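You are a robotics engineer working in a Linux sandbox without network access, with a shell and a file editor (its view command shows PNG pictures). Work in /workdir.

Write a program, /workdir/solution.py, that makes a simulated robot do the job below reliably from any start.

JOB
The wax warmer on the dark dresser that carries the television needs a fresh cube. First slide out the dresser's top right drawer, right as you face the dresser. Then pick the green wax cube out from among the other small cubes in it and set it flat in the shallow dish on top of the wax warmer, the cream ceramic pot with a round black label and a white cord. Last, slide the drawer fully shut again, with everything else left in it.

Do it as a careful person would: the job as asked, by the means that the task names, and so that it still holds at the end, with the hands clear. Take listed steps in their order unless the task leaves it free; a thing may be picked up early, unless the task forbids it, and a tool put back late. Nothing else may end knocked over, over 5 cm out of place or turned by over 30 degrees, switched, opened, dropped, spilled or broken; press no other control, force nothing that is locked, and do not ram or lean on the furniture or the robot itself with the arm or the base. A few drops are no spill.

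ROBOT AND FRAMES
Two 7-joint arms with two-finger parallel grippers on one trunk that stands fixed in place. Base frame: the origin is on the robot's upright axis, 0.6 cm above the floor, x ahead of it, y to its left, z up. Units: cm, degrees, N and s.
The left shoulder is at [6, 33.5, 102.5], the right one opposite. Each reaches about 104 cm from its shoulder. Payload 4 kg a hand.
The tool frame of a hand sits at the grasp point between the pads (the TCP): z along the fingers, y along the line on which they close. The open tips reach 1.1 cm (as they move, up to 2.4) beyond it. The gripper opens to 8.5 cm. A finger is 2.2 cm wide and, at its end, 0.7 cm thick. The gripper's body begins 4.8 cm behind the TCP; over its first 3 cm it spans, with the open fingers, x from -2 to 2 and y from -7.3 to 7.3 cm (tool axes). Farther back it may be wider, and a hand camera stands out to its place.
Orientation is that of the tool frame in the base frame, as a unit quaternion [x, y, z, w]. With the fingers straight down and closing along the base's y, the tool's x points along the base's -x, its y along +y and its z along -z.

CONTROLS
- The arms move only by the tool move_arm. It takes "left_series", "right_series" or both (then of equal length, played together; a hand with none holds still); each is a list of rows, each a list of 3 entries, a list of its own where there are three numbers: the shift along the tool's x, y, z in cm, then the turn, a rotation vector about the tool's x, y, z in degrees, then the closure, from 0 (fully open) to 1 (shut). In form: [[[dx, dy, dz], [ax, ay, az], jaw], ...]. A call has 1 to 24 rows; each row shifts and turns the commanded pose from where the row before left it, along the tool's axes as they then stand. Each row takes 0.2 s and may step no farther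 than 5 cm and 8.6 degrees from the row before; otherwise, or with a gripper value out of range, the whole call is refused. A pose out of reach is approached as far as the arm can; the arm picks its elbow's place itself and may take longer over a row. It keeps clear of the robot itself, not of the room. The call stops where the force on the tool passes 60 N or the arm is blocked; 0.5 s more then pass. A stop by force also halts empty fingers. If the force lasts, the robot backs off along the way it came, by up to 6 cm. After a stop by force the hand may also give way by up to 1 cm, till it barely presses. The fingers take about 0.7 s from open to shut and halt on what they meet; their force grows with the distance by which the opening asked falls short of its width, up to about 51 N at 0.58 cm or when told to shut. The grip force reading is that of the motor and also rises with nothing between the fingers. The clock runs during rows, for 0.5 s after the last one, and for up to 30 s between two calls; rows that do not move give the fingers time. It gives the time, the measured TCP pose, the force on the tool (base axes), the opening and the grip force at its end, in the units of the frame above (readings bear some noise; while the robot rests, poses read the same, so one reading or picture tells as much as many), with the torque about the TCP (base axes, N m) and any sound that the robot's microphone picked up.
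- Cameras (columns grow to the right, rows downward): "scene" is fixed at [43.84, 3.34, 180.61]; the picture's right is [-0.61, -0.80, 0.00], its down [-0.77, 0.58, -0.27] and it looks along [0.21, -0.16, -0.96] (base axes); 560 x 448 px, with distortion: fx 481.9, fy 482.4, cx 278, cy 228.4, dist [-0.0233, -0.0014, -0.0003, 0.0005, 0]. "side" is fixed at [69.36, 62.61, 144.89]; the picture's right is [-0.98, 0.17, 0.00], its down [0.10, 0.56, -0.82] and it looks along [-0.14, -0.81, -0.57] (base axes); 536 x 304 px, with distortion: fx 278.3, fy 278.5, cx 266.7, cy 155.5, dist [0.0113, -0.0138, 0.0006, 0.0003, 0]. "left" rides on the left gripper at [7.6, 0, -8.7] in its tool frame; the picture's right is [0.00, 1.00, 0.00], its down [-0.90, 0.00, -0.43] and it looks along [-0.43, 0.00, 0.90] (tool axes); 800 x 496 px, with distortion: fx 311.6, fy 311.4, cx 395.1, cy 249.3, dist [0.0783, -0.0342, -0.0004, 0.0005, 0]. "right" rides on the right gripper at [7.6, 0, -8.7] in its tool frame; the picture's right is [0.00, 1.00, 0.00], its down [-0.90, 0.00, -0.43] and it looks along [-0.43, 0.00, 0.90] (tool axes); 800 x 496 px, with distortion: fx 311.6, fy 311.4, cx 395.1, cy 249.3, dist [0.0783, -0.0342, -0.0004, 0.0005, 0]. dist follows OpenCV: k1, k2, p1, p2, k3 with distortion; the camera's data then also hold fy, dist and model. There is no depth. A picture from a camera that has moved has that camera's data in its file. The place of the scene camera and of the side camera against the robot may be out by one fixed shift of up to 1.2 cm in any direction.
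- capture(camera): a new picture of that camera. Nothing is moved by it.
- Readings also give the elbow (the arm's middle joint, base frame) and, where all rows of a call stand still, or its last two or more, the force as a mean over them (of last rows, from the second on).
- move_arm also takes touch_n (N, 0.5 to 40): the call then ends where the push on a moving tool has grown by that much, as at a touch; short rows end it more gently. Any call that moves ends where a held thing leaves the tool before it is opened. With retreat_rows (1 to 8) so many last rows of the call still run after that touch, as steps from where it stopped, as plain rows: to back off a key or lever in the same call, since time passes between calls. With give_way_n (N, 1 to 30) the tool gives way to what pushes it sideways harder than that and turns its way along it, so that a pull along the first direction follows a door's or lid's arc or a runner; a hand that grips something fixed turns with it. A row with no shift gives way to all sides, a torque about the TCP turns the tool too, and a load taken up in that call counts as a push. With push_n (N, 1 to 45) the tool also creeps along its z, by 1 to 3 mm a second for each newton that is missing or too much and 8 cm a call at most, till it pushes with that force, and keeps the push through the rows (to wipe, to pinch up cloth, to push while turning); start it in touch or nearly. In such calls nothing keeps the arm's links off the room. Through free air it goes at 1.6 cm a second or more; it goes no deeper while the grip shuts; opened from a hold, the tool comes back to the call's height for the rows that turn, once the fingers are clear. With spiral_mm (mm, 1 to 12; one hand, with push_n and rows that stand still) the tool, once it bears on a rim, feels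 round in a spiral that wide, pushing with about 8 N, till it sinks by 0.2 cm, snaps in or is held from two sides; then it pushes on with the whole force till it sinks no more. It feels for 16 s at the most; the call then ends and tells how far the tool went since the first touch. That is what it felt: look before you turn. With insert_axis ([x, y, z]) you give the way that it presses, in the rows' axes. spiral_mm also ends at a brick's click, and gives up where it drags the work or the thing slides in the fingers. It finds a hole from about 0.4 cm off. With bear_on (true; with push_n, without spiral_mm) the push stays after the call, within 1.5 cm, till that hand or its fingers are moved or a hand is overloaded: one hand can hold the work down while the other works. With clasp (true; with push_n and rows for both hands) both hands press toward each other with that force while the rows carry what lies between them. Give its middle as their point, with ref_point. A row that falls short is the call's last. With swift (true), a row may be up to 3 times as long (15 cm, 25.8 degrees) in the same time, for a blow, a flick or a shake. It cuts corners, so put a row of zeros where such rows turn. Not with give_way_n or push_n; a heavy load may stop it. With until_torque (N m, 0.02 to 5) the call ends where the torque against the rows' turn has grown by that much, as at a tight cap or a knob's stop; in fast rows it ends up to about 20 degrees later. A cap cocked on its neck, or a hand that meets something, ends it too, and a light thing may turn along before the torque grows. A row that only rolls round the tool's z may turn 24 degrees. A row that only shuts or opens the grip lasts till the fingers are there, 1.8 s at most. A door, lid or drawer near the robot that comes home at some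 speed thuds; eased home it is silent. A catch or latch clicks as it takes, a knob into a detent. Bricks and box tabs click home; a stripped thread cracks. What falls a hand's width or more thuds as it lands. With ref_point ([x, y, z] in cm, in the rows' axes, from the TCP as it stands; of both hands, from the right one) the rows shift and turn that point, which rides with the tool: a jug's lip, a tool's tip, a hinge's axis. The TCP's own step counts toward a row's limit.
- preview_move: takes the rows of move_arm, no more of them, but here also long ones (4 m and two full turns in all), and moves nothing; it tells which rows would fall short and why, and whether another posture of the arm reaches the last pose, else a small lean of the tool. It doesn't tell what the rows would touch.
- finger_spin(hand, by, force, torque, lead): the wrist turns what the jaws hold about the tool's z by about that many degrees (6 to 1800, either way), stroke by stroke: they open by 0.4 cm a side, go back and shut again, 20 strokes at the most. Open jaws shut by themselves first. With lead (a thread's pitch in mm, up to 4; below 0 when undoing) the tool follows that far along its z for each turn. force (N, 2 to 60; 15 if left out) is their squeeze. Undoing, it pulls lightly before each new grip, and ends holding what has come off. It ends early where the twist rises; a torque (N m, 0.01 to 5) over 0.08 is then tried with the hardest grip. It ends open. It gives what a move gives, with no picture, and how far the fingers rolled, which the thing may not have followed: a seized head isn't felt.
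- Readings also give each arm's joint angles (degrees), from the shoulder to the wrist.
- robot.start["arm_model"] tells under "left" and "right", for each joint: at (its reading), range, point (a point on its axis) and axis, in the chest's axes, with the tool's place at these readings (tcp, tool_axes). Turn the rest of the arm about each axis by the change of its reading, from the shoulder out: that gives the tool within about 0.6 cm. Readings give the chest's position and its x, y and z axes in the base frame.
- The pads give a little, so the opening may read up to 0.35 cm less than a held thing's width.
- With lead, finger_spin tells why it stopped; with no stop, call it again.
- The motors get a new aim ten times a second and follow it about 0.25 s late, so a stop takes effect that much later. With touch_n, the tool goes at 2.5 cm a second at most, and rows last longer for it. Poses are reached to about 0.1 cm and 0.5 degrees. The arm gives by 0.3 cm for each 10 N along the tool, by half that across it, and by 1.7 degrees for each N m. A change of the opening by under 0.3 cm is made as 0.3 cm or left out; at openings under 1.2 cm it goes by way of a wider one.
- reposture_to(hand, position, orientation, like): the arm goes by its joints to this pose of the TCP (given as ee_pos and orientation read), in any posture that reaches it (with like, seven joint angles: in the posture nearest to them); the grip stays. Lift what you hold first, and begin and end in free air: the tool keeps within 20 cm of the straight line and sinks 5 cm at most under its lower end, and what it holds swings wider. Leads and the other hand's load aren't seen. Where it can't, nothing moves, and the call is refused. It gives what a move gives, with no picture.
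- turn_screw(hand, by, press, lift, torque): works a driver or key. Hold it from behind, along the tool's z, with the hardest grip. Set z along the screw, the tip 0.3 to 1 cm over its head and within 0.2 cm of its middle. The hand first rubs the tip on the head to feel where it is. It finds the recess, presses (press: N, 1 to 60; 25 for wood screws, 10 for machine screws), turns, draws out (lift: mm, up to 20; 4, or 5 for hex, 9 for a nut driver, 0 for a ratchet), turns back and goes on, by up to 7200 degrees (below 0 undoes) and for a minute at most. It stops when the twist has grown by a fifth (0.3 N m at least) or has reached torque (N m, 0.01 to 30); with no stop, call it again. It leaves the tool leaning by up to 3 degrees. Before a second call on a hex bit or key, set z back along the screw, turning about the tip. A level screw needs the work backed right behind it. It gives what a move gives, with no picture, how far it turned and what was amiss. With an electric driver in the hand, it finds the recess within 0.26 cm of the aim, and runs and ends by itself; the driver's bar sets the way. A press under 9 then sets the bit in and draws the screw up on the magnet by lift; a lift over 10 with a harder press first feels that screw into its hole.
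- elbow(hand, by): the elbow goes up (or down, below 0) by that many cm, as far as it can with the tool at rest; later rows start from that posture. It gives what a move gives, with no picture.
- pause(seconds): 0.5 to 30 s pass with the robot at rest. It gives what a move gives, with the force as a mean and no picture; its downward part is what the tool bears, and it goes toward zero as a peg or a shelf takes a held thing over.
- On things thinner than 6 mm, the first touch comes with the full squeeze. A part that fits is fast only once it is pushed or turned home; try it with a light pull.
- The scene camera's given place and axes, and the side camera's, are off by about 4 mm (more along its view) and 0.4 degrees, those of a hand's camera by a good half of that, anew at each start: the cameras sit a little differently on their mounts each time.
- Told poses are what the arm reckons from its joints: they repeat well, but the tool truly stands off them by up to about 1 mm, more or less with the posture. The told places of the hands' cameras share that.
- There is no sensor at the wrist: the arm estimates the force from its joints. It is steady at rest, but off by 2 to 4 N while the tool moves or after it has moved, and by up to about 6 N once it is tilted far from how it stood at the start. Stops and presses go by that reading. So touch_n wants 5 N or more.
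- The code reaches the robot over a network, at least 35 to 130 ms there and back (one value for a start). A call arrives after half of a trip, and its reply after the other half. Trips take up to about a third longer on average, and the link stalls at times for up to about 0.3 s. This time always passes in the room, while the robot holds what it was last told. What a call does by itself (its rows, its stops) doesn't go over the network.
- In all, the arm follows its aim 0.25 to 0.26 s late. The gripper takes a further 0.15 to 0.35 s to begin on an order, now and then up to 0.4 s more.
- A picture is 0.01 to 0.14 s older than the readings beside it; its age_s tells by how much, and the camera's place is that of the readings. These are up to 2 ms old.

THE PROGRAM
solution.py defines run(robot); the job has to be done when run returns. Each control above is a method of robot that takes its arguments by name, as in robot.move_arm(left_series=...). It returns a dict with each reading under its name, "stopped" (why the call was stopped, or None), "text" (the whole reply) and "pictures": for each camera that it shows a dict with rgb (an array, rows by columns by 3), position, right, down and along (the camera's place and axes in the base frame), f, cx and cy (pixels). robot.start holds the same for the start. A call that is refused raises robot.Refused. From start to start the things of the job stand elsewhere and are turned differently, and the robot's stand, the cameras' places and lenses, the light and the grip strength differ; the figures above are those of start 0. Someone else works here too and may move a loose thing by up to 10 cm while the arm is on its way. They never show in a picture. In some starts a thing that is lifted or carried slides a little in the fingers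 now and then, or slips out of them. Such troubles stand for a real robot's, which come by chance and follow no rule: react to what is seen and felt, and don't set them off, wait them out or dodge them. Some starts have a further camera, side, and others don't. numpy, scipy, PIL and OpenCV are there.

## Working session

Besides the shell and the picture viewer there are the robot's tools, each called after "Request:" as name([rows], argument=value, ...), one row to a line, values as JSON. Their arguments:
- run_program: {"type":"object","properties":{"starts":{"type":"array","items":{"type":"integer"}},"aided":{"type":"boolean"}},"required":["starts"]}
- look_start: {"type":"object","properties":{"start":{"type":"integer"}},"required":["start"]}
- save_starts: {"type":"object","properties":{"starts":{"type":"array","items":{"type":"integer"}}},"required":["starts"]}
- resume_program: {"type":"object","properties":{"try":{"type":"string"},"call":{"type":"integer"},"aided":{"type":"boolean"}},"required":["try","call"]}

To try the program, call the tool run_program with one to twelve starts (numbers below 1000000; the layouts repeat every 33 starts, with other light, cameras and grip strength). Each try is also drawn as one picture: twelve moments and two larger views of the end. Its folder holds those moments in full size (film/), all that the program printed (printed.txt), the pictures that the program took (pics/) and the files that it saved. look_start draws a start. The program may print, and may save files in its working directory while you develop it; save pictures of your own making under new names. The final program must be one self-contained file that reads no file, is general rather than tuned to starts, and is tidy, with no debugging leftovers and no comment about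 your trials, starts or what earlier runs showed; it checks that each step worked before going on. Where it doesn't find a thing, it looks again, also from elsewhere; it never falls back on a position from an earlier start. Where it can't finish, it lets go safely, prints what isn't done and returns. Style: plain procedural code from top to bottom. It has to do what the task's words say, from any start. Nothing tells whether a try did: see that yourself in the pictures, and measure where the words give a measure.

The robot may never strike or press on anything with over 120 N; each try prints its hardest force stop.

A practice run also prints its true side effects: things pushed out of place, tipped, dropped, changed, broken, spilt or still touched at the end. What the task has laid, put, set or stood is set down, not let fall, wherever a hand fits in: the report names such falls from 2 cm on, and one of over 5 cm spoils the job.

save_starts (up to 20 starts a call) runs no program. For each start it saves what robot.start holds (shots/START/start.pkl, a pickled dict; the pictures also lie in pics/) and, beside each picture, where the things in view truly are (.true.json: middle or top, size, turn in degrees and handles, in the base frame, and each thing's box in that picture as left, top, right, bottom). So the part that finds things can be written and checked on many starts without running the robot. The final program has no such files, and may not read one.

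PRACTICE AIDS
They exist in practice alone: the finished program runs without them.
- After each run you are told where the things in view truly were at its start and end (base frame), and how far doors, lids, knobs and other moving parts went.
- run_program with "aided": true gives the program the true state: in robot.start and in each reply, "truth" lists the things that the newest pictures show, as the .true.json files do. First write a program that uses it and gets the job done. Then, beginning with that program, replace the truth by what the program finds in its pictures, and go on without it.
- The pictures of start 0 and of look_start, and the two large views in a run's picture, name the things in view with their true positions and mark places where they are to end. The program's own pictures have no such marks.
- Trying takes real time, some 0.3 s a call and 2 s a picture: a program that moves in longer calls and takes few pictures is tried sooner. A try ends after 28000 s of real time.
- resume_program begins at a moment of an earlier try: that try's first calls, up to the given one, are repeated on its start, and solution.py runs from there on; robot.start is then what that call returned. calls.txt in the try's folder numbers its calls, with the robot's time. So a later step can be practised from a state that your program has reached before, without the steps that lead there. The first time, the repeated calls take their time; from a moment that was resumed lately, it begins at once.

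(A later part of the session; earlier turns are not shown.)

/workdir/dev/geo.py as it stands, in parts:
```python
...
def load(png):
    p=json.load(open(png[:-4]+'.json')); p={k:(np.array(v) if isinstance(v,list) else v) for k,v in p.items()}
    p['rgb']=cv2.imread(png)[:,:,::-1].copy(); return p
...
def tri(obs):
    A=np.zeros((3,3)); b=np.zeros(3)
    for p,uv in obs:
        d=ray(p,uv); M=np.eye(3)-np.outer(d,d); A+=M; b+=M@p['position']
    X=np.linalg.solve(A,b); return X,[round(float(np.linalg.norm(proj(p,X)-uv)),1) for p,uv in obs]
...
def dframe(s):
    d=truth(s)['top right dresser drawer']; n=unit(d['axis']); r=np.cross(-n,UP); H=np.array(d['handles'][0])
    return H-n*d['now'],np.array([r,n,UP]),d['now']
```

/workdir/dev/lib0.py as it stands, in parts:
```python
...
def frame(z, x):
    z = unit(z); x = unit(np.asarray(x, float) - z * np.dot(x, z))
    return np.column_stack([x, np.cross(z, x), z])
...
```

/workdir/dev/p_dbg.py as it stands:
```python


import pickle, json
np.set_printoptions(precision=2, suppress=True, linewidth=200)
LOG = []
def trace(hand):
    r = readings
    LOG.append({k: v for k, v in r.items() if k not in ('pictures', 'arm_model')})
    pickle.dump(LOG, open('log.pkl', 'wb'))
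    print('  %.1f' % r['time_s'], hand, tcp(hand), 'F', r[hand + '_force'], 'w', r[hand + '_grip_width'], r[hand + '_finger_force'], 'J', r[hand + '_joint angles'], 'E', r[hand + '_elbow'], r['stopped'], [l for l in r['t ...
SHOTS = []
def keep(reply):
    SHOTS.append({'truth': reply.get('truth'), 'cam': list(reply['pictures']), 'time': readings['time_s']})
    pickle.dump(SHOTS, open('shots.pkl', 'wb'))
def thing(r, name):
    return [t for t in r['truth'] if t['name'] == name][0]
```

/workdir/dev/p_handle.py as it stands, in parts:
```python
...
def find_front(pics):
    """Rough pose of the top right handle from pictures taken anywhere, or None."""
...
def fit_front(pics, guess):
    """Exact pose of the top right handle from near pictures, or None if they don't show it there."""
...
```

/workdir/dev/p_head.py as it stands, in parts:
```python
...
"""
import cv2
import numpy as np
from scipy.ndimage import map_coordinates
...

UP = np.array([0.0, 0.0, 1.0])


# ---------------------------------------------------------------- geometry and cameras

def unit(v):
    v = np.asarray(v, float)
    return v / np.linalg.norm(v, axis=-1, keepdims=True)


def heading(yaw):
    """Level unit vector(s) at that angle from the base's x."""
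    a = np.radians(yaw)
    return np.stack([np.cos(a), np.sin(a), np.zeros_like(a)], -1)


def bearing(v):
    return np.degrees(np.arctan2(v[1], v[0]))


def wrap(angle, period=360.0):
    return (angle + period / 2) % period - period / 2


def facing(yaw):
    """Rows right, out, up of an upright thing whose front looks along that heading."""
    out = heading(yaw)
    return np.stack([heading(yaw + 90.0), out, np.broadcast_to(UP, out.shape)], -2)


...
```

View /workdir/dev/m1.png

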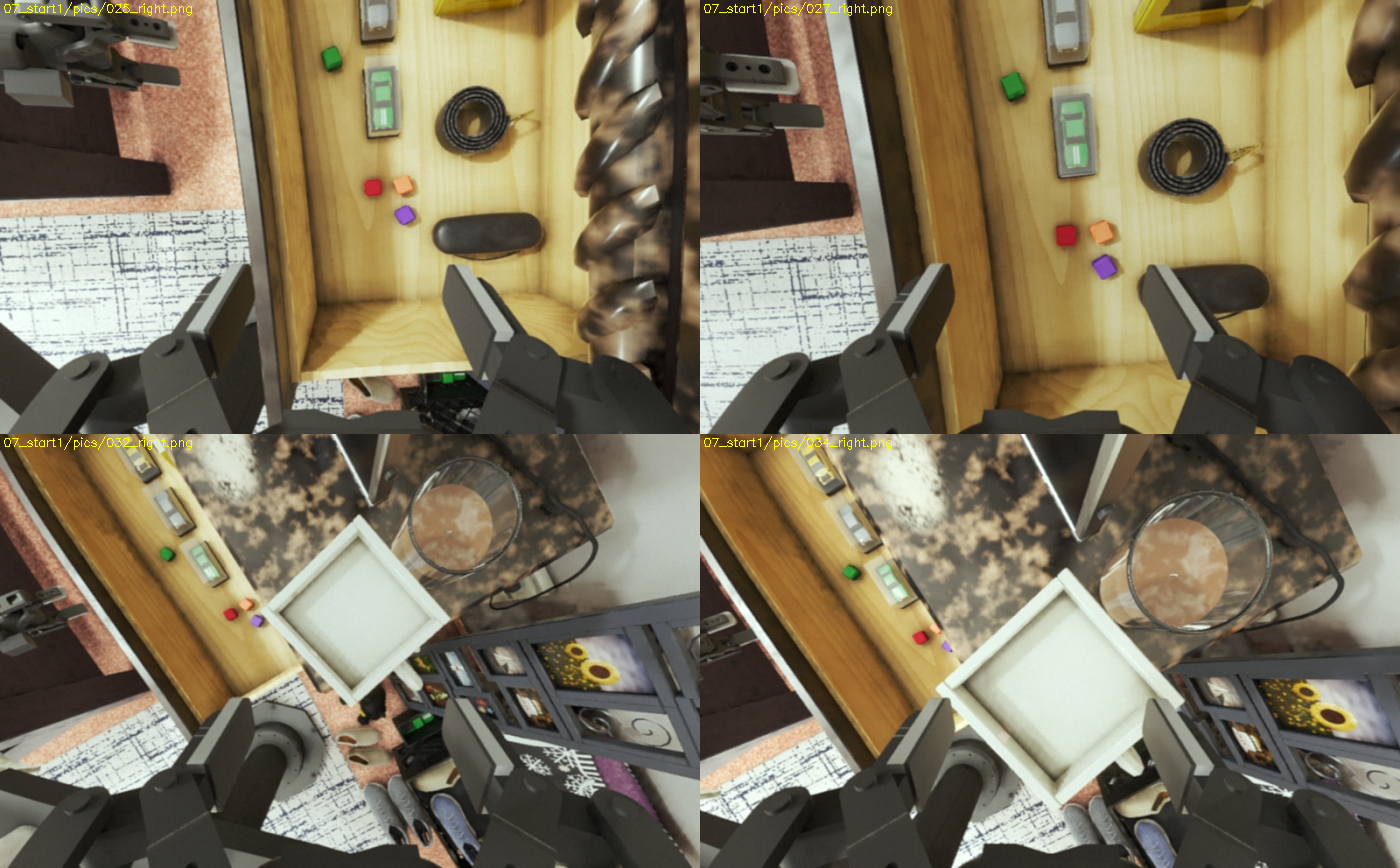

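```bash
cd /workdir/dev; cat > p_arm.py <<'E'


# ---------------------------------------------------------------- arm postures

UPPER_ARM, FOREARM, HAND = 42.1, 31.4, 31.0
JOINT_LIMITS = np.array([175.0, 126.0, 175.0, 145.0, 175.0, 117.0, 175.0])
JOINT_SIGNS = {"left": np.array([-1, 1, 1, 1, 1, 1, 1]), "right": np.array([1, 1, -1, 1, -1, 1, -1])}
SHOULDERS = {"left": np.array([6.0, 33.3, 102.5]), "right": np.array([6.0, -33.3, 102.5])}


def turn(axes, angles):
    return Rotation.from_euler(axes, angles, degrees=True).as_matrix()


def aim(fingers, camera_side):
    """Tool axes (as columns) with the fingers along one direction and the camera towards another."""
    z = unit(fingers)
    y = unit(np.cross(z, camera_side))
    return np.column_stack([np.cross(y, z), y, z])


def zyz(matrix, sign):
    """Angles of three joints that cross in a point, with the middle one of the given sign."""
    return np.degrees([np.arctan2(sign * matrix[1, 2], sign * matrix[0, 2]),
                       sign * np.arccos(np.clip(matrix[2, 2], -1, 1)),
                       np.arctan2(sign * matrix[2, 1], -sign * matrix[2, 0])])


def joints_for(hand, position, axes, swivel, wrist_sign):
    """Joint angles for a tool pose, the elbow swung that far from straight up; None when out of reach."""
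    span = position - HAND * axes[:, 2] - SHOULDERS[hand]
    length = np.linalg.norm(span)
    if not 26.0 < length < UPPER_ARM + FOREARM - 1.0:
        return None
    along = (length ** 2 + UPPER_ARM ** 2 - FOREARM ** 2) / (2 * length)
    elbow = aim(span, UP) @ turn("z", swivel) @ [np.sqrt(UPPER_ARM ** 2 - along ** 2), 0, along]
    upper = aim(elbow, span)
    bend = np.degrees(np.arccos(unit(elbow) @ unit(span - elbow)))
    wrist = (upper @ turn("y", bend)).T @ axes @ turn("z", 180)
    return np.r_[zyz(upper, 1), bend, zyz(wrist, wrist_sign)] * JOINT_SIGNS[hand]


def arm_at(hand, joints):
    """Elbow, tool position and tool axes at those joint angles."""
    q = np.asarray(joints) * JOINT_SIGNS[hand]
    upper = turn("ZYZ", q[:3])
    fore = upper @ turn("y", q[3])
    axes = fore @ turn("ZYZ", q[4:] + [0, 0, 180])
    elbow = SHOULDERS[hand] + UPPER_ARM * upper[:, 2]
    return elbow, elbow + FOREARM * fore[:, 2] + HAND * axes[:, 2], axes
E
cat p_head.py p_handle.py p_arm.py > sol.py; cat > t8.py <<'E'
import pickle, geo, numpy as np, sol
from scipy.spatial.transform import Rotation as R
L=pickle.load(open('/workdir/runs/007_start1/log.pkl','rb'))
for r in L[::2]:
  for h in ('left','right'):
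    q=r[h+'_joint angles']; e,p,A=sol.arm_at(h,q); A0=R.from_quat(r[h+'_orientation']).as_matrix(); p0=np.array(r[h+'_ee_pos'])
    span=p0-31*A0[:,2]-sol.SHOULDERS[h]; sw=sol.bearing(sol.aim(span,sol.UP).T@(r[h+'_elbow']-sol.SHOULDERS[h]))
    if (h=='left')==(r['time_s']<33): print(h,e-r[h+'_elbow'],p-p0,'%.1f'%np.degrees(R.from_matrix(A.T@A0).magnitude()),'sw %.0f'%sw,sol.joints_for(h,p0,A0,sw,np.sign(q[5]))-q)
E
python3 t8.py
```

```text
left [-0.39 -0.09 -0.02] [-0.23  0.55  0.03] 0.1 sw -1 [-146.65    1.5  -147.85   -0.34    1.83    0.4    -2.48]
left [ 0.46 -0.06 -0.16] [ 0.32  0.46 -0.28] 0.1 sw -18 [-0.54 -0.43 -1.42  0.85  0.59  1.11 -0.71]
left [ 0.68 -0.38 -0.56] [ 0.39 -0.33 -1.2 ] 0.2 sw -78 [-1.02 -0.72 -1.18  1.58 -3.26  1.18  3.08]
left [ 0.48 -0.51 -0.59] [ 0.19 -0.5  -1.21] 0.1 sw -80 [-1.05 -0.79 -1.    1.49 -3.54  1.13  3.32]
left [ 0.81 -0.08 -0.49] [ 0.44 -0.03 -1.03] 0.1 sw -74 [-0.91 -0.52 -1.08  1.64 -4.1   1.25  3.77]
left [ 0.73  0.12 -0.44] [ 0.46  0.21 -1.04] 0.1 sw -66 [  -0.86   -0.55   -1.29    1.69 -234.38    0.46  233.97]
right [-0.57 -0.1   0.14] [-0.18 -0.69  0.21] 0.1 sw -8 [-1.35  0.7  -2.81 -1.02  1.45 -0.   -1.37]
right [-0.43 -0.02  0.18] [-0.02 -0.54  0.25] 0.1 sw -10 [-0.52  0.48 -1.83 -0.86  2.35 -0.09 -1.86]
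right [-0.63  0.05  0.23] [-0.63 -0.62  0.35] 0.1 sw -19 [-1.35  0.81 -2.65 -1.14  0.96 -0.2  -1.23]
```

```bash
cd /workdir/dev; cat > t9.py <<'E'
import pickle, geo, numpy as np, sol
np.set_printoptions(precision=0)
for s in (0,8,10):
    H0,F,now=geo.dframe(s)
    for side in (1,):
      for sw in (0,-30,-60):
        print('start',s,'side',side,'sw',sw)
        for pos,pit in [((-12,16,12),45),((0,7,4),30),((0,0,0),30),((0,14,0),30),((0,28,0),30),((0,34,3),30)]:
            f=np.array([0,-np.cos(np.radians(pit)),-np.sin(np.radians(pit))])@F; A=sol.aim(f,side*F[0]); p=H0+np.array(pos)@F
            q=sol.joints_for('left',p,A,sw,1); q2=sol.joints_for('left',p,A,sw,-1)
            print('   ',pos,q,q2[4:] if q2 is not None else '',sol.arm_at('left',q)[0] if q is not None else '')
E
python3 t9.py
```

```text
start 0 side 1 sw 0
    (-12, 16, 12) [   1.   63.   -0.   72.  -71.   34. -163.] [109. -34.  17.] [ 43.  33. 122.]
    (0, 7, 4) [  12.   75.    0.   79. -127.   41. -114.] [ 53. -41.  66.] [ 46.  25. 114.]
    (0, 0, 0) [  16.   84.    0.   60. -122.   34. -125.] [ 58. -34.  55.] [ 46.  22. 107.]
    (0, 14, 0) [   7.   77.    0.   88. -130.   50. -103.] [ 50. -50.  77.] [ 47.  28. 112.]
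    (0, 28, 0) [  -6.   76.    0.  106. -125.   61.  -88.] [ 55. -61.  92.] [ 47.  38. 113.]
    (0, 34, 3) [ -14.   72.    0.  114. -119.   63.  -84.] [ 61. -63.  96.] [ 45.  43. 116.]
start 0 side 1 sw -30
    (-12, 16, 12) [-15.  67. -33.  72. -21.  19. 166.] [159. -19. -14.] [ 43.  43. 119.]
    (0, 7, 4) [  -4.   79.  -29.   79. -127.   23.  -90.] [ 53. -23.  90.] [ 47.  36. 111.]
    (0, 0, 0) [   4.   87.  -28.   60. -113.   19. -107.] [ 67. -19.  73.] [ 48.  30. 105.]
    (0, 14, 0) [ -10.   81.  -28.   88. -130.   31.  -80.] [ 50. -31. 100.] [ 47.  40. 109.]
    (0, 28, 0) [ -26.   80.  -27.  106. -125.   39.  -68.] [ 55. -39. 112.] [ 43.  52. 110.]
    (0, 34, 3) [ -35.   77.  -27.  114. -120.   38.  -66.] [ 60. -38. 114.] [ 40.  57. 112.]
start 0 side 1 sw -60
    (-12, 16, 12) [-26.  78. -62.  72.  51.  25. 113.] [-129.  -25.  -67.] [ 43.  51. 111.]
    (0, 7, 4) [ -16.   90.  -56.   79. -172.   10.  -22.] [  8. -10. 158.] [ 47.  45. 103.]
    (0, 0, 0) [  -6.   96.  -55.   60. -147.    4.  -48.] [ 33.  -4. 132.] [48. 37. 98.]
    (0, 14, 0) [ -23.   93.  -53.   88. -156.   16.  -32.] [ 24. -16. 148.] [ 45.  50. 100.]
    (0, 28, 0) [ -42.   93.  -50.  106. -148.   19.  -27.] [ 32. -19. 153.] [ 37.  61. 100.]
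    (0, 34, 3) [ -51.   90.  -51.  114. -150.   17.  -22.] [ 30. -17. 158.] [ 32.  66. 103.]
start 8 side 1 sw 0
    (-12, 16, 12) [ -13.   58.    0.   86.  -84.   34. -146.] [ 96. -34.  34.] [ 41.  41. 125.]
    (0, 7, 4) [  -0.   72.   -0.   92. -134.   48. -103.] [ 46. -48.  77.] [ 46.  33. 115.]
    (0, 0, 0) [   4.   80.    0.   76. -133.   42. -110.] [ 47. -42.  70.] [ 47.  30. 110.]
    (0, 14, 0) [  -6.   76.   -0.   99. -134.   57.  -93.] [ 46. -57.  87.] [ 47.  38. 112.]
    (0, 28, 0) [ -22.   77.    0.  115. -125.   66.  -79.] [ 55. -66. 101.] [ 44.  49. 112.]
    (0, 34, 3) [ -32.   74.    0.  122. -117.   66.  -74.] [ 63. -66. 106.] [ 40.  55. 114.]
start 8 side 1 sw -30
    (-12, 16, 12) [ -32.   63.  -34.   86.  -38.   13. -174.] [142. -13.   6.] [ 38.  53. 122.]
    (0, 7, 4) [ -18.   77.  -29.   92. -138.   31.  -75.] [ 42. -31. 105.] [ 45.  46. 112.]
    (0, 0, 0) [ -11.   84.  -28.   76. -134.   26.  -84.] [ 46. -26.  96.] [ 47.  41. 107.]
    (0, 14, 0) [ -25.   81.  -27.   99. -135.   38.  -69.] [ 45. -38. 111.] [ 44.  51. 109.]
    (0, 28, 0) [ -43.   82.  -25.  115. -126.   43.  -59.] [ 54. -43. 121.] [ 36.  62. 108.]
    (0, 34, 3) [ -53.   79.  -26.  122. -120.   41.  -57.] [ 60. -41. 123.] [ 31.  66. 111.]
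start 8 side 1 sw -60
    (-12, 16, 12) [-44.  76. -63.  86.  66.  20.  99.] [-114.  -20.  -81.] [ 35.  62. 113.]
    (0, 7, 4) [ -32.   89.  -55.   92. -169.   19.  -22.] [ 11. -19. 158.] [ 42.  56. 103.]
    (0, 0, 0) [ -23.   94.  -54.   76. -164.   14.  -30.] [ 16. -14. 150.] [ 45.  50. 100.]
    (0, 14, 0) [ -40.   93.  -51.   99. -157.   23.  -26.] [ 23. -23. 154.] [ 38.  60. 100.]
    (0, 28, 0) [ -60.   94.  -48.  115. -149.   23.  -20.] [ 31. -23. 160.] [27. 70. 99.]
    (0, 34, 3) [ -71.   92.  -49.  122. -150.   19.  -15.] [ 30. -19. 165.] [ 20.  73. 101.]
start 10 side 1 sw 0
    (-12, 16, 12) [ -61.   48.    0.  120. -102.   41. -107.] [ 78. -41.  73.] [ 21.  61. 131.]
    (0, 7, 4) [ -44.   72.   -0.  127. -137.   73.  -75.] [ 43. -73. 105.] [ 35.  61. 115.]
    (0, 0, 0) [ -35.   77.    0.  115. -143.   69.  -82.] [ 37. -69.  98.] [ 39.  57. 112.]
    (0, 14, 0) [ -56.   82.    0.  129. -129.   77.  -63.] [ 51. -77. 117.] [ 30.  68. 109.]
    (0, 28, 0) [ -88.   85.   -0.  133. -107.   65.  -47.] [ 73. -65. 133.] [  7.  75. 106.]
    (0, 34, 3) [-103.   79.    0.  135.  -94.   56.  -50.] [ 86. -56. 130.] [ -3.  74. 111.]
start 10 side 1 sw -30
    (-12, 16, 12) [ -87.   55.  -37.  120. -108.   13.  -91.] [ 72. -13.  89.] [  8.  68. 127.]
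    (0, 7, 4) [ -66.   78.  -26.  127. -143.   54.  -50.] [ 37. -54. 130.] [ 23.  71. 112.]
    (0, 0, 0) [ -56.   81.  -26.  115. -146.   52.  -56.] [ 34. -52. 124.] [ 29.  68. 109.]
    (0, 14, 0) [ -77.   86.  -23.  129. -133.   55.  -42.] [ 47. -55. 138.] [ 15.  74. 105.]
    (0, 28, 0) [-110.   89.  -22.  133. -113.   37.  -34.] [ 67. -37. 146.] [ -8.  73. 103.]
    (0, 34, 3) [-125.   84.  -24.  135.  -95.   26.  -46.] [ 85. -26. 134.] [-18.  68. 107.]
start 10 side 1 sw -60
    (-12, 16, 12) [-101.   72.  -65.  120.  106.   16.   65.] [ -74.  -16. -115.] [ -2.  73. 116.]
    (0, 7, 4) [ -83.   91.  -49.  127. -162.   40.  -14.] [ 18. -40. 166.] [ 11.  75. 102.]
    (0, 0, 0) [ -73.   94.  -48.  115. -161.   39.  -20.] [ 19. -39. 160.] [ 19.  73. 100.]
    (0, 14, 0) [ -96.   98.  -43.  129. -153.   36.   -9.] [ 27. -36. 171.] [ 2. 75. 97.]
    (0, 28, 0) [-129.  101.  -40.  133. -159.   14.   18.] [  21.  -14. -162.] [-20.  65.  95.]
    (0, 34, 3) [-143.   96.  -44.  135.  115.    5.  106.] [-65.  -5. -74.] [-28.  58.  98.]
```

```bash
cd /workdir/dev; cat >> p_arm.py <<'E'


def strain(joints):
    """Grows as joints near their ends or the arm nears a posture in which they would have to spin."""
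    spare = np.r_[JOINT_LIMITS - np.abs(joints), joints[3], abs(joints[1]) + 10, abs(joints[5]) + 5]
    return np.inf if spare.min() < 4 else (np.maximum(0, 32 - spare) ** 2).sum() / 400


def box_surface(x, y, z):
    grid = np.stack(np.meshgrid(*[np.linspace(a, b, 2 + int((b - a) / 2)) for a, b in (x, y, z)]), -1).reshape(-1, 3)
    return grid[((grid == grid.min(0)) | (grid == grid.max(0))).any(1)]


# The part-shut hand in tool axes, without its finger tips: finger links, knuckles, plug, camera, wrist module, body.
HAND_POINTS = np.vstack([box_surface((-1.9, 1.9), (-4.0, 4.0), (-4.0, -2.0)),
                         box_surface((-1.4, 1.4), (-6.9, 6.9), (-9.0, -4.5)),
                         box_surface((-6.3, -3.0), (-2.2, 2.2), (-12.0, -7.5)),
                         box_surface((6.4, 10.0), (-1.5, 1.5), (-11.5, -7.7)),
                         box_surface((3.0, 7.3), (-5.0, 5.0), (-17.0, -14.0))]
                        + [heading(np.arange(0, 360, 30.0)) * (3.9 if z > -14 else 4.7) + z * UP
                           for z in np.arange(-9.0, -30.0, -2.0)])
FINGER_TIPS = box_surface((-1.1, 1.1), (-2.8, 2.8), (0.0, 2.3))
LINK_RADIUS = 5.5


def gap(room, points):
    """Distance of each point from the room's keep-out boxes; below 0 inside one."""
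    local = (points - room["origin"]) @ room["axes"].T
    beyond = np.maximum(room["boxes"][:, :, 0] - local[:, None], local[:, None] - room["boxes"][:, :, 1])
    return (np.linalg.norm(np.maximum(beyond, 0), axis=2) + np.minimum(beyond.max(2), 0)).min(1)


def hand_gap(room, position, axes):
    return gap(room, position + HAND_POINTS @ axes.T).min()


def links_gap(room, hand, joints):
    elbow, position, axes = arm_at(hand, joints)
    links = np.linspace([SHOULDERS[hand], elbow], [elbow, position - HAND * axes[:, 2]], 9).reshape(-1, 3)
    return gap(room, links).min() - LINK_RADIUS


def posture(room, hand, poses):
    """(Cost, joints at the first pose) of the easiest way to hold the arm through a short run of poses."""
    best = np.inf, None
    for swivel in (0, -15, 15, -30, 30, -50, 50):
        for wrist_sign in (1, -1):
            run = [joints_for(hand, *pose, swivel, wrist_sign) for pose in poses]
            if any(joints is None for joints in run):
                return best
            cost = max(map(strain, run)) + abs(swivel) / 60
            if cost < best[0] and np.abs(np.diff(run, axis=0)).max(initial=0) < 100:
                cost += max(0, 6 - min(links_gap(room, hand, joints) for joints in run)) ** 2 / 4
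                if cost < best[0]:
                    best = cost, run[0]
    return best


def swing_gap(room, hand, route):
    """The least clearance while the joints turn evenly from each posture of the route to the next."""
    least = np.inf
    for start, end in zip(route, route[1:]):
        for joints in np.linspace(start, end, 3 + int(np.abs(end - start).max() / 8)):
            _, position, axes = arm_at(hand, joints)
            tips = gap(room, position + FINGER_TIPS @ axes.T).min()
            least = min(least, tips, hand_gap(room, position, axes), links_gap(room, hand, joints))
    return least


def routes(room, hand, start, end):
    """Yields clear routes of postures from start to end: the direct one, then detours up and away from the dresser."""
    needed = min(4.0, swing_gap(room, hand, [start, start]) - 0.7, swing_gap(room, hand, [end, end]) - 0.7)
    if swing_gap(room, hand, [start, end]) > needed:
        yield [start, end]
    shifts = sorted(((a, b, c) for a in (0, -12, 12) for b in (0, 10, 20) for c in (0, 10, 20, 30)), key=np.linalg.norm)
    for shift in shifts[1:]:
        for shares in ((0.5,), (0.15,), (0.85,), (0.15, 0.85)):
            route = [start]
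            for share in shares:
                between = start + share * (end - start)
                _, position, axes = arm_at(hand, between)
                options = [joints_for(hand, position + shift @ room["axes"], axes, swivel, wrist_sign)
                           for swivel in (0, -20, 20, -40, 40) for wrist_sign in (1, -1)]
                options = [joints for joints in options if joints is not None and strain(joints) < np.inf]
                route += sorted(options, key=lambda joints: np.abs(joints - between).sum())[:1]
            if len(route) > len(shares) and swing_gap(room, hand, route + [end]) > needed:
                yield route + [end]
E
cat > p_move.py <<'E'


# ---------------------------------------------------------------- moving the arms

FULL_OPENING = 8.5
CAMERA_PLACE = np.array([7.6, 0.0, -8.7])
CAMERA_TILT = 25.5
readings = {}   # the newest readings of the robot
openings = {}   # the opening last asked of each hand


class Trouble(Exception):
    """A step can't be done."""


def tcp(hand):
    return np.array(readings[hand + "_ee_pos"], float)


def tool_axes(hand):
    return Rotation.from_quat(readings[hand + "_orientation"]).as_matrix()


def force(hand):
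    return np.array(readings[hand + "_force"], float)


def closure(hand):
    return float(np.clip(1 - openings[hand] / FULL_OPENING, 0, 1))


def play(robot, hand, rows, **options):
    """Plays rows in as few calls as it takes. Returns why they were stopped, or None."""
    for first in range(0, len(rows), 24):
        readings.update(robot.move_arm(**{hand + "_series": rows[first:first + 24]}, **options))
        trace(hand)
        if readings["stopped"]:
            return readings["stopped"]
    return None


def glide(robot, hand, *poses, step=3.0, **options):
    """Moves the tool in straight lines through the poses. Returns why it was stopped, or None."""
    position, axes = tcp(hand), tool_axes(hand)
    rows = []
    for goal, goal_axes in poses:
        spin = Rotation.from_matrix(axes.T @ goal_axes).as_rotvec(degrees=True)
        count = int(max(np.linalg.norm(goal - position) / step, np.linalg.norm(spin) / 7)) + 1
        for i in range(count):
            now = axes @ Rotation.from_rotvec(spin * i / count, degrees=True).as_matrix()
            rows.append([((goal - position) @ now / count).tolist(), (spin / count).tolist(), closure(hand)])
        position, axes = goal, goal_axes
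    return play(robot, hand, rows, **options)


def swing(robot, room, hand, pose, joints):
    """Takes the arm through free air to a pose and posture, in joint steps short enough to keep to a clear route."""
    for route in routes(room, hand, np.array(readings[hand + "_joint angles"]), joints):
        stops = [q for a, b in zip(route, route[1:]) for q in np.linspace(a, b, 2 + int(np.abs(b - a).max() / 70))[1:]]
        print('   route', len(route), len(stops), '%.1f' % swing_gap(room, hand, route))
        for i, q in enumerate(stops):
            position, axes = pose if i == len(stops) - 1 else arm_at(hand, q)[1:]
            readings.update(robot.reposture_to(hand=hand, position=position.tolist(), like=q.tolist(),
                                               orientation=Rotation.from_matrix(axes).as_quat().tolist()))
            trace(hand); print('      dq', np.array(readings[hand + "_joint angles"]) - q, 'dp', tcp(hand) - position)
        return
    raise Trouble("no clear way for the " + hand + " arm")


def set_opening(robot, hand, opening):
    openings[hand] = opening
    play(robot, hand, [[[0, 0, 0], [0, 0, 0], closure(hand)]])
    return readings[hand + "_grip_width"]


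def look(robot, hand):
    reply = robot.capture(camera=hand)
    keep(reply)
    return reply["pictures"][hand]


def view_pose(eye, target, camera_side):
    """The tool pose that puts the hand's camera at eye, looking at target."""
    axes = aim(target - eye, camera_side) @ turn("y", CAMERA_TILT)
    return eye - axes @ CAMERA_PLACE, axes


def easiest_view(room, hand, eye, target):
    """(Cost, pose, joints) for the roll about the line of sight that suits the arm best."""
    best = np.inf, None, None
    for roll in range(0, 360, 30):
        pose = view_pose(eye, target, aim(target - eye, room["axes"][0] + UP / 100) @ heading(roll))
        cost, joints = posture(room, hand, [pose])
        if cost < np.inf and swing_gap(room, hand, [joints, joints]) > 3:
            cost += np.abs(joints - readings[hand + "_joint angles"]).sum() / 200
            if cost < best[0]:
                best = cost, pose, joints
    return best


def look_from(robot, room, hand, eye, target):
    """A picture of target from eye, or None if the arm can't get there."""
    _, pose, joints = easiest_view(room, hand, eye, target)
    if pose is None:
        return None
    swing(robot, room, hand, pose, joints)
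    return look(robot, hand)


def build_room(front):
    """Keep-out boxes in drawer axes about the shut handle, for a fitted pose of the top right handle."""
    axes, out = facing(front[3]), front[4]
    boxes = [[(-115, 39), (-60, 1), (-2.5, 23)],                # the dresser with its moulding
             [(-115, 39), (-60, -3), (-70, 0)],
             [(-115, 44), (-60, -3), (23, 37)],                 # what stands on it
             [(-115, 24), (-60, -18), (23, 130)],               # the television
             [(44, 120), (-60, -12), (-70, 50)],                # the wall's side, right of the dresser
             [(-200, 25), (68, 200), (-70, 18)],                # the far side of the aisle
             [(-37, 37), (out - 5, out - 3), (-12, 12.5)],      # the drawer's front, handle and sides
             [(-7, 7), (out - 3, out + 1), (-1, 5.5)],
             [(33, 35), (-3, out - 3), (-12, 9.5)],
             [(-35, -33), (-3, out - 3), (-12, 9.5)],
             [(-35, 35), (-3, out - 3), (-12, -2.5)]]           # its floor and what lies on it
    return {"origin": front[:3] - out * axes[1], "axes": axes, "out": out, "boxes": np.array(boxes, float)}


def spot(room, right, out, up):
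    return room["origin"] + np.array([right, out, up], float) @ room["axes"]
E
cat > r1.py <<'E'


def handle_pose(front, shift, pitch=30.0):
    axes = facing(front[3])
    fingers = -np.cos(np.radians(pitch)) * axes[1] - np.sin(np.radians(pitch)) * UP
    return front[:3] + np.array(shift, float) @ axes - 0.5 * fingers, aim(fingers, axes[0])


def run(robot):
    readings.update(robot.start)
    openings.update(left=FULL_OPENING, right=FULL_OPENING)
    d = thing(robot.start, 'top right dresser drawer'); Ht = np.array(d['handles'][0]); Ft = facing(bearing(d['axis']))
    def err(g): print('FRONT', Ft @ (g[:3] - Ht), '%.2f %.2f' % (wrap(g[3] - bearing(d['axis'])), g[4] - d['now']))
    g = find_front([robot.start['pictures'][k] for k in ('left', 'right')]); err(g)
    room = build_room(g)
    looks = [handle_pose(g, (-16, 17, 12), 35), handle_pose(g, (-2, 16, 8)), handle_pose(g, (-3, 8, 3))]
    cost, q = posture(room, 'left', looks + [handle_pose(g, (0, 0, 0)), handle_pose(g, (0, 28 - g[4], 0))])
    swing(robot, room, 'left', looks[0], q)
    pics = [look(robot, 'left')]
    for pose in looks[1:]:
        glide(robot, 'left', pose); pics.append(look(robot, 'left'))
    g = fit_front(pics, g); err(g)
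    openings['left'] = 3.4
    glide(robot, 'left', handle_pose(g, (0, 5.2, 3)))
    glide(robot, 'left', handle_pose(g, (0, 0, 0)), step=1.0)
    set_opening(robot, 'left', 0)
    glide(robot, 'left', handle_pose(g, (0, 28.2 - g[4], 0)), step=1.2)
    g[:3] += heading(g[3]) * (28.2 - g[4]); g[4] = 28.2
    room = build_room(g)
    set_opening(robot, 'left', 3.4)
    glide(robot, 'left', handle_pose(g, (0, 7, 4)), step=2)
    set_opening(robot, 'left', 8.5)
    look(robot, 'left')
    P = lambda *a: spot(room, *a)
    dish = P(30.7, -11, 34.5)
    hand = min(('left', 'right'), key=lambda h: np.linalg.norm(dish - SHOULDERS[h]))
    for eye, target in [((18, 14, 38), (8, 13, -7)), ((6, 16, 30), (4, 13, -7)), ((24, 22, 50), (22, -10, 28)), ((36, 12, 52), (30, -10, 30)), ((31, -9, 56), (30.7, -11, 34))]:
        if look_from(robot, room, hand, P(*eye), P(*target)) is None: print('NO VIEW', eye)
E
cat p_head.py p_handle.py p_arm.py p_move.py p_dbg.py r1.py > ../solution.py
```

```text
(no output)
```

Request:
run_program(starts=[10], aided=true)

```text
start 10: the program crashed; ended at 32 s after 18 calls; force stops 0; side effects: none; picture: runs/008_start10/film.png
truly, at the start (base frame, cm): top right dresser drawer middle [77.8, 49.5, 65.4], slid to 0.0 (shut 0.0, open 28.9); wax warmer dish top [69.7, 19.4, 100.5], turned -83.0 degrees; wax warmer middle [70.0, 16.9, 95.4], turned -83.0 degrees; wax warmer switch middle [67.0, 24.7, 92.4], turned to -12.0 degrees (shut -12.0, open 12.0); television power button middle [79.5, 27.5, 99.5], slid to -0.0 (shut 0.0, open 0.2); jar candle middle [82.9, 20.8, 94.0], turned -95.0 degrees
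truly, at the end (base frame, cm): top right dresser drawer middle [50.4, 51.9, 65.4], slid to 27.5 (shut 0.0, open 28.9); wax cube middle [41.0, 42.5, 59.8], turned -174.0 degrees; wax warmer dish top [69.7, 19.4, 100.5], turned -83.0 degrees; wax warmer middle [70.0, 16.9, 95.4], turned -83.0 degrees; wax warmer switch middle [67.0, 24.7, 92.4], turned to -12.0 degrees (shut -12.0, open 12.0); wax cube middle [47.7, 36.8, 59.8], turned -95.0 degrees; television power button middle [79.5, 27.5, 99.5], slid to -0.0 (shut 0.0, open 0.2); wax cube middle [51.8, 31.9, 59.8], turned -68.0 degrees; wax cube middle [52.2, 36.4, 59.8], turned -77.0 degrees; cased model car middle [50.7, 48.6, 61.2], turned -95.0 degrees; jar candle middle [82.9, 20.8, 94.0], turned -95.0 degrees
truly, parts that move: top right dresser drawer slides from 0 (shut) to 289 (open) mm: 0 at the start, 0 to 275 on the way, 275 at the end; wax warmer switch turns from -12 (shut) to 12 (open) degrees: -12 at the start, -12 to -12 on the way, -12 at the end; television power button slides from 0 (shut) to 2 (open) mm: -0 at the start, -0 to -0 on the way, -0 at the end; middle right dresser drawer slides from 0 (shut) to 289 (open) mm: 0 at the start, 0 to 0 on the way, 0 at the end
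9.6 J [-45.9, 76.9, -11.3, 115.8, -142.1, 61.5, -71.1] E [34.1, 62.8, 112.21] None []
  21.0 left [32.85 53.47 66.61] F [11.3, 0.5, -7.4] w 1.22 69.6 J [-76.8, 84.7, 13.2, 133.7, -105.0, 80.5, -52.9] E [15.09, 73.91, 106.2] None []
  22.8 left [32.86 53.47 66.61] F [0.1, 1.5, -0.8] w 3.37 0.1 J [-76.7, 84.6, 13.2, 133.7, -105.1, 80.4, -53.1] E [15.12, 73.89, 106.29] None []
  24.2 left [26.83 54.08 70.03] F [-0.6, 2.2, -1.8] w 3.37 0.1 J [-84.8, 80.0, 21.6, 136.2, -92.5, 81.2, -52.8] E [9.21, 74.41, 109.49] None ["left hand out of reach, approached as far as the arm can: row 4 (row 4: the arm would meet the robot's body; short by 0.6 cm and 0.0 degrees)"]
  25.8 left [26.84 54.   70.01] F [-1.3, 2.5, -1.7] w 8.53 0.1 J [-84.7, 80.1, 21.6, 136.2, -92.5, 81.2, -52.8] E [9.21, 74.41, 109.49] None []
   route 3 3 1.0
  28.3 left [32.33 43.14 87.3 ] F [-1.6, 2.6, -0.7] w 8.53 0.0 J [-65.0, 53.4, 24.8, 138.1, -64.3, 83.7, -76.6] E [19.8, 64.0, 127.28] None []
      dq [ 0.06 -1.08  0.32  0.25  0.54  0.15 -0.66] dp [ 0.03 -0.01  0.03]
  31.6 left [17.69 34.52 87.42] F [-2.7, -0.4, 1.0] w 8.53 0.1 J [-17.8, 40.8, 14.9, 123.0, -12.9, 75.1, -104.1] E [32.11, 41.98, 134.18] None []
      dq [ 1.47 -0.29  2.66  0.23 -0.26  0.55  1.65] dp [ 0.02 -0.04  0.04]
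Traceback (most recent call last):
  File "solution.py", line 500, in run
    if look_from(robot, room, hand, P(*eye), P(*target)) is None: print('NO VIEW', eye)
       ~~~~~~~~~^^^^^^^^^^^^^^^^^^^^^^^^^^^^^^^^^^^^^^^^
  File "solution.py", line 424, in look_from
    swing(robot, room, hand, pose, joints)
    ~~~~~^^^^^^^^^^^^^^^^^^^^^^^^^^^^^^^^^
  File "solution.py", line 381, in swing
    readings.update(robot.reposture_to(hand=hand, position=position.tolist(), like=q.tolist(),
                    ~~~~~~~~~~~~~~~~~~^^^^^^^^^^^^^^^^^^^^^^^^^^^^^^^^^^^^^^^^^^^^^^^^^^^^^^^^
Refused: it found no way there; nothing moved
```

```bash
cd /workdir/dev; head -12 ../runs/008_start10/printed.txt | cut -c1-200; cp ../solution.py sol.py; cat > t10.py <<'E'
import pickle, geo, numpy as np, sol
from geo import *
L=pickle.load(open('/workdir/runs/008_start10/log.pkl','rb'))
H0,F,now=geo.dframe(10); g=np.r_[H0+F[1]*28.2,sol.bearing(F[1]),28.2]; room=sol.build_room(g)
sol.readings.update(L[-3])
c,pose,q=sol.easiest_view(room,'left',sol.spot(room,18,14,38),sol.spot(room,8,13,-7)); print(c,pose,q)
for a in np.linspace(L[-1]['left_joint angles'],q,6): print(sol.arm_at('left',a)[:2])
print(L[-1]['right_ee_pos'])
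# the bar's corners
def c(s,cam,x,y,k=1): return (load(f'/workdir/shots/{s}/pics/000_{cam}.png'),np.array([x,y])*k)
k=560/480
for nm,o in dict(frontR=[c(2,'scene',1213-960,199,k),c(4,'scene',227,573-384,k),c(11,'scene',787-480,949-768,k),c(18,'scene',1591-1440,860-768,k)],frontL=[c(4,'scene',444,667-384,k),c(18,'scene',1886-1440,926-768,k),c(10,'scene',392,905-768,k)],mast=[c(2,'scene',1351-960,228,k),c(4,'scene',349,595-384,k),c(18,'scene',1745-1440,837-768,k)]).items(): print(nm,tri(o))
E
python3 t10.py
```

```text
FRONT [0.51 0.77 0.93] 0.02 -0.01
   route 2 2 5.5
  3.7 left [49.75 49.2  94.4 ] F [-2.1, -0.2, 1.4] w 8.53 0.0 J [-28.5, 31.1, 23.3, 100.2, -51.8, 72.1, -125.7] E [24.99, 43.99, 138.41] None []
      dq [ 0.78 -0.12  1.7  -0.01 -0.01  1.05  0.14] dp [ 0.    0.06 -0.04]
  6.8 left [44.54 68.01 79.17] F [-1.7, 1.8, -0.8] w 8.53 0.0 J [-70.0, 53.0, 0.7, 116.4, -97.3, 53.6, -102.6] E [17.0, 64.79, 127.81] None []
      dq [ 0.26  0.05  0.7  -0.13 -0.22  0.59  0.19] dp [-0.04 -0.05 -0.05]
  8.5 left [44.3  54.09 75.33] F [-3.1, 2.7, 0.4] w 8.53 0.0 J [-65.3, 65.4, -2.0, 137.1, -121.1, 67.9, -66.8] E [21.51, 68.01, 120.01] None []
  9.9 left [52.46 54.24 70.15] F [-1.2, 0.3, -0.1] w 8.53 0.0 J [-56.2, 72.5, -6.8, 124.9, -130.8, 65.2, -70.4] E [27.9, 66.61, 115.21] None []
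FRONT [0.02 0.48 0.53] 0.07 -0.01
  12.2 left [55.13 51.55 69.84] F [-3.1, 4.6, -0.4] w 3.37 0.1 J [-50.8, 73.2, -9.1, 124.9, -138.0, 65.8, -68.4] E [30.99, 64.62, 114.8] None []
  14.2 left [60.38 51.07 66.76] F [-3.2, 2.1, 0.5] w 3.37 0.0 J [-45.9, 76.8, -11.3, 115.8, -142.1, 61.6, -71.0] E [34.1, 62.8, 112.21] None []
  15.6 left [60.27 51.12 66.61] F [-4.8, 2.5, -0.6] w 1.22 69.6 J [-45.9, 76.9, -11.3, 115.8, -142.1, 61.5, -71.1] E [34.1, 62.8, 112.21] None []
2.2221637968434056 (array([45.94, 33.68, 92.47]), array([[ 0.06,  1.  ,  0.07],
       [ 0.79, -0.09,  0.61],
       [ 0.62,  0.02, -0.79]])) [  26.25   28.66    0.    107.27   39.87   64.99 -135.73]
(array([ 32.19,  41.71, 134.37]), array([17.41, 34.8 , 87.67]))
(array([ 31.81,  37.38, 135.51]), array([18.83, 38.37, 87.09]))
(array([ 30.71,  33.38, 136.58]), array([23.2 , 41.22, 86.98]))
(array([ 28.98,  29.81, 137.6 ]), array([29.97, 41.97, 87.65]))
(array([ 26.74,  26.78, 138.55]), array([38.05, 39.61, 89.41]))
(array([ 24.11,  24.37, 139.44]), array([45.94, 33.68, 92.47]))
[45.54, 6.36, 112.43]
frontR (array([ 17.84, -43.9 ,  74.57]), [1.4, 4.5, 6.7, 5.2])
frontL (array([17.97, 45.48, 75.99]), [1.9, 1.9, 3.7])
mast (array([-4.38,  0.08, 74.2 ]), [3.2, 3.9, 1.3])
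```

```bash
cd /workdir/dev; python3 - <<'E'
s=open('p_arm.py').read()
a=s.index('def gap(room'); b=s.index('def posture(')
s=s[:a]+'''# The robot's cross bar, arm columns and mast in the base frame.
BODY = np.array([[(-12, 18), (-46, 46), (66, 76)], [(0, 12), (27, 40), (76, 108)],
                 [(0, 12), (-40, -27), (76, 108)], [(-9, 8), (-8, 8), (0, 190)]], float)


def box_gap(boxes, points):
    """The least distance between the points and the boxes; below 0 if one is inside."""
    beyond = np.maximum(boxes[:, :, 0] - points[:, None], points[:, None] - boxes[:, :, 1])
    return (np.linalg.norm(np.maximum(beyond, 0), axis=2) + np.minimum(beyond.max(2), 0)).min()


def room_gap(room, points):
    return box_gap(room["boxes"], (points - room["origin"]) @ room["axes"].T)


def hand_gap(room, position, axes):
    return room_gap(room, position + HAND_POINTS @ axes.T)


def arm_line(hand, joints):
    """Points along the upper arm, the forearm and the hand."""
    elbow, position, axes = arm_at(hand, joints)
    wrist = position - HAND * axes[:, 2]
    return np.linspace([SHOULDERS[hand], elbow, wrist], [elbow, wrist, position], 8, axis=1)


def links_gap(room, hand, joints):
    """Clearance of the arm's links from the room, and of the whole arm from the other one."""
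    line = arm_line(hand, joints)
    other = OTHER_HAND[hand]
    apart = np.linalg.norm(line.reshape(-1, 1, 3) - arm_line(other, readings[other + "_joint angles"]).reshape(-1, 3), axis=2)
    return min(room_gap(room, line[:2].reshape(-1, 3)) - LINK_RADIUS, apart.min() - 3 * LINK_RADIUS)


'''+s[b:]
s=s.replace('''            tips = gap(room, position + FINGER_TIPS @ axes.T).min()
            least = min(least, tips, hand_gap(room, position, axes), links_gap(room, hand, joints))
''','''            points = position + np.vstack([HAND_POINTS, FINGER_TIPS]) @ axes.T
            least = min(least, room_gap(room, points), box_gap(BODY, points) - 1.0, links_gap(room, hand, joints))
''')
open('p_arm.py','w').write(s)
s=open('p_head.py').read()
s=s.replace('''UP = np.array([0.0, 0.0, 1.0])
''','''UP = np.array([0.0, 0.0, 1.0])
OTHER_HAND = {"left": "right", "right": "left"}
readings = {}   # the robot's newest readings
openings = {}   # the opening last asked of each hand


class Trouble(Exception):
    """A step can't be done."""
''').replace('import cv2\n','from itertools import islice\n\nimport cv2\n')
open('p_head.py','w').write(s)
s=open('p_move.py').read()
s=s.replace('''readings = {}   # the newest readings of the robot
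openings = {}   # the opening last asked of each hand


class Trouble(Exception):
    """A step can't be done."""
''','')
a=s.index('def swing('); b=s.index('def set_opening')
s=s[:a]+'''def swing(robot, room, hand, pose, joints):
    """Takes the arm through free air to a pose and posture, in joint steps short enough to keep to a clear route."""
    for attempt in range(6):
        route = next(islice(routes(room, hand, np.array(readings[hand + "_joint angles"]), joints), attempt, None), None)
        if route is None:
            break
        stops = [q for a, b in zip(route, route[1:]) for q in np.linspace(a, b, 2 + int(np.abs(b - a).max() / 70))[1:]]
        print('   route', len(route), len(stops), '%.1f' % swing_gap(room, hand, route))  #DBG
        try:
            for q in stops:
                position, axes = pose if q is stops[-1] else arm_at(hand, q)[1:]
                readings.update(robot.reposture_to(hand=hand, position=position.tolist(), like=q.tolist(),
                                                   orientation=Rotation.from_matrix(axes).as_quat().tolist()))
                trace(hand, np.array(readings[hand + "_joint angles"]) - q)  #DBG
                if readings["stopped"]:
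                    raise Trouble("the " + hand + " arm was stopped on its way: " + str(readings["stopped"]))
            return
        except robot.Refused:
            print('   REFUSED')  #DBG
            continue
    raise Trouble("no clear way for the " + hand + " arm")


'''+s[b:]
s=s.replace("        trace(hand)\n","        trace(hand)  #DBG\n").replace("    keep(reply)\n","    keep(reply)  #DBG\n")
open('p_move.py','w').write(s)
s=open('p_dbg.py').read()
s=s.replace("def trace(hand):\n","def trace(hand, dq=None):\n    if dq is not None and np.abs(dq).max() > 8: print('   POSTURE OFF', dq)\n")
open('p_dbg.py','w').write(s)
s=open('r1.py').read()
s=s.replace("    for eye, target in","    if hand == 'left': glide(robot, 'right', (np.array([35., -25, 117]), tool_axes('right')))\n    for eye, target in").replace("handle_pose(g, (0, 7, 4)), step=2","handle_pose(g, (0, 4.3, 2.5)), handle_pose(g, (-3, 5, 12), 35), step=2")
s=s.replace("print('NO VIEW', eye)","print('NO VIEW', eye)\n    open('trace.txt','w').write('done')")
open('r1.py','w').write(s)
s=open('p_dbg.py').read()
s=s.replace("    print('  %.1f' % r['time_s']","    tlog('  %.1f' % r['time_s']").replace("LOG = []\n","LOG = []\ndef tlog(*a):\n    with open('moves.txt', 'a') as f: print(*a, file=f)\n")
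open('p_dbg.py','w').write(s)
E
cat p_head.py p_handle.py p_arm.py p_move.py p_dbg.py r1.py > ../solution.py
```

```text
(no output)
```

Request:
run_program(starts=[10,3], aided=true)

```text
start 10: the program ran to its end; ended at 70 s after 33 calls; force stops 0; side effects: none; picture: runs/009_start10/film.png
truly, at the start (base frame, cm): top right dresser drawer middle [77.8, 49.5, 65.4], slid to 0.0 (shut 0.0, open 28.9); wax warmer dish top [69.7, 19.4, 100.5], turned -83.0 degrees; wax warmer middle [70.0, 16.9, 95.4], turned -83.0 degrees; wax warmer switch middle [67.0, 24.7, 92.4], turned to -12.0 degrees (shut -12.0, open 12.0); television power button middle [79.5, 27.5, 99.5], slid to -0.0 (shut 0.0, open 0.2); jar candle middle [82.9, 20.8, 94.0], turned -95.0 degrees
truly, at the end (base frame, cm): top right dresser drawer middle [50.5, 51.9, 65.4], slid to 27.46 (shut 0.0, open 28.9); wax cube middle [41.0, 42.5, 59.8], turned -174.0 degrees; wax warmer dish top [69.7, 19.4, 100.5], turned -83.0 degrees; wax warmer middle [70.0, 16.9, 95.4], turned -83.0 degrees; wax warmer switch middle [67.0, 24.7, 92.4], turned to -12.0 degrees (shut -12.0, open 12.0); television power button middle [79.5, 27.5, 99.5], slid to -0.0 (shut 0.0, open 0.2); jar candle middle [82.9, 20.8, 94.0], turned -95.0 degrees; television cord middle [96.6, 18.2, 79.2]
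truly, parts that move: top right dresser drawer slides from 0 (shut) to 289 (open) mm: 0 at the start, 0 to 274.6 on the way, 274.6 at the end; wax warmer switch turns from -12 (shut) to 12 (open) degrees: -12 at the start, -12 to -12 on the way, -12 at the end; television power button slides from 0 (shut) to 2 (open) mm: -0 at the start, -0 to -0 on the way, -0 at the end; middle right dresser drawer slides from 0 (shut) to 289 (open) mm: 0 at the start, 0 to 0 on the way, 0 at the end
FRONT [0.51 0.77 0.93] 0.02 -0.01
   route 2 2 5.5
FRONT [0.04 0.51 0.58] 0.06 0.01
   route 3 3 5.3
   route 2 1 5.2
   route 3 5 4.8
   route 2 1 8.4
   route 3 2 5.0

start 3: the program ran to its end; ended at 57 s after 29 calls; force stops 0; side effects: none; picture: runs/009_start3/film.png
truly, at the start (base frame, cm): top right dresser drawer middle [86.2, -13.4, 66.7], slid to 0.0 (shut 0.0, open 28.9); wax warmer dish top [58.7, -28.3, 101.9], turned -130.0 degrees; wax warmer middle [57.1, -30.2, 96.7], turned -130.0 degrees; wax warmer switch middle [60.8, -22.6, 93.7], turned to -12.0 degrees (shut -12.0, open 12.0); television power button middle [71.3, -29.8, 100.8], slid to -0.0 (shut 0.0, open 0.2); jar candle middle [68.8, -36.9, 95.2], turned -142.0 degrees
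truly, at the end (base frame, cm): top right dresser drawer middle [68.9, 8.4, 66.7], slid to 27.93 (shut 0.0, open 28.9); wax cube middle [60.2, -0.7, 61.2], turned 39.0 degrees; wax warmer dish top [58.7, -28.3, 101.9], turned -130.0 degrees; wax warmer middle [57.1, -30.2, 96.7], turned -130.0 degrees; television power button middle [71.3, -29.8, 100.8], slid to -0.0 (shut 0.0, open 0.2); wax warmer switch middle [60.8, -22.6, 93.7], turned to -12.0 degrees (shut -12.0, open 12.0); jar candle middle [68.8, -36.9, 95.2], turned -142.0 degrees; cased model car middle [65.6, 11.6, 62.5], turned -142.0 degrees; cased model car middle [75.8, 19.7, 62.5], turned -142.0 degrees; cased model car middle [55.5, 3.5, 62.5], turned -142.0 degrees; wax cube middle [44.8, -2.4, 61.2], turned -142.0 degrees; wax cube middle [47.6, -5.9, 61.2], turned -124.0 degrees; paperback middle [85.0, 2.1, 69.2], turned -142.0 degrees; television cord middle [73.9, -46.7, 80.4]; rolled belt middle [72.5, -7.9, 62.2], turned -52.0 degrees; wax cube middle [44.1, -8.7, 61.2], turned -115.0 degrees
truly, parts that move: top right dresser drawer slides from 0 (shut) to 289 (open) mm: 0 at the start, 0 to 279.4 on the way, 279.3 at the end; wax warmer switch turns from -12 (shut) to 12 (open) degrees: -12 at the start, -12 to -12 on the way, -12 at the end; television power button slides from 0 (shut) to 2 (open) mm: -0 at the start, -0 to -0 on the way, -0 at the end; middle right dresser drawer slides from 0 (shut) to 289 (open) mm: 0 at the start, 0 to 0 on the way, 0 at the end
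FRONT [0.67 0.55 0.82] -0.05 0.04
   route 2 5 6.8
FRONT [0.5  0.78 0.82] -0.34 0.01
   route 3 2 3.8
   route 2 1 3.0
   route 2 1 2.6
   route 2 1 8.5
   route 2 1 3.3
```

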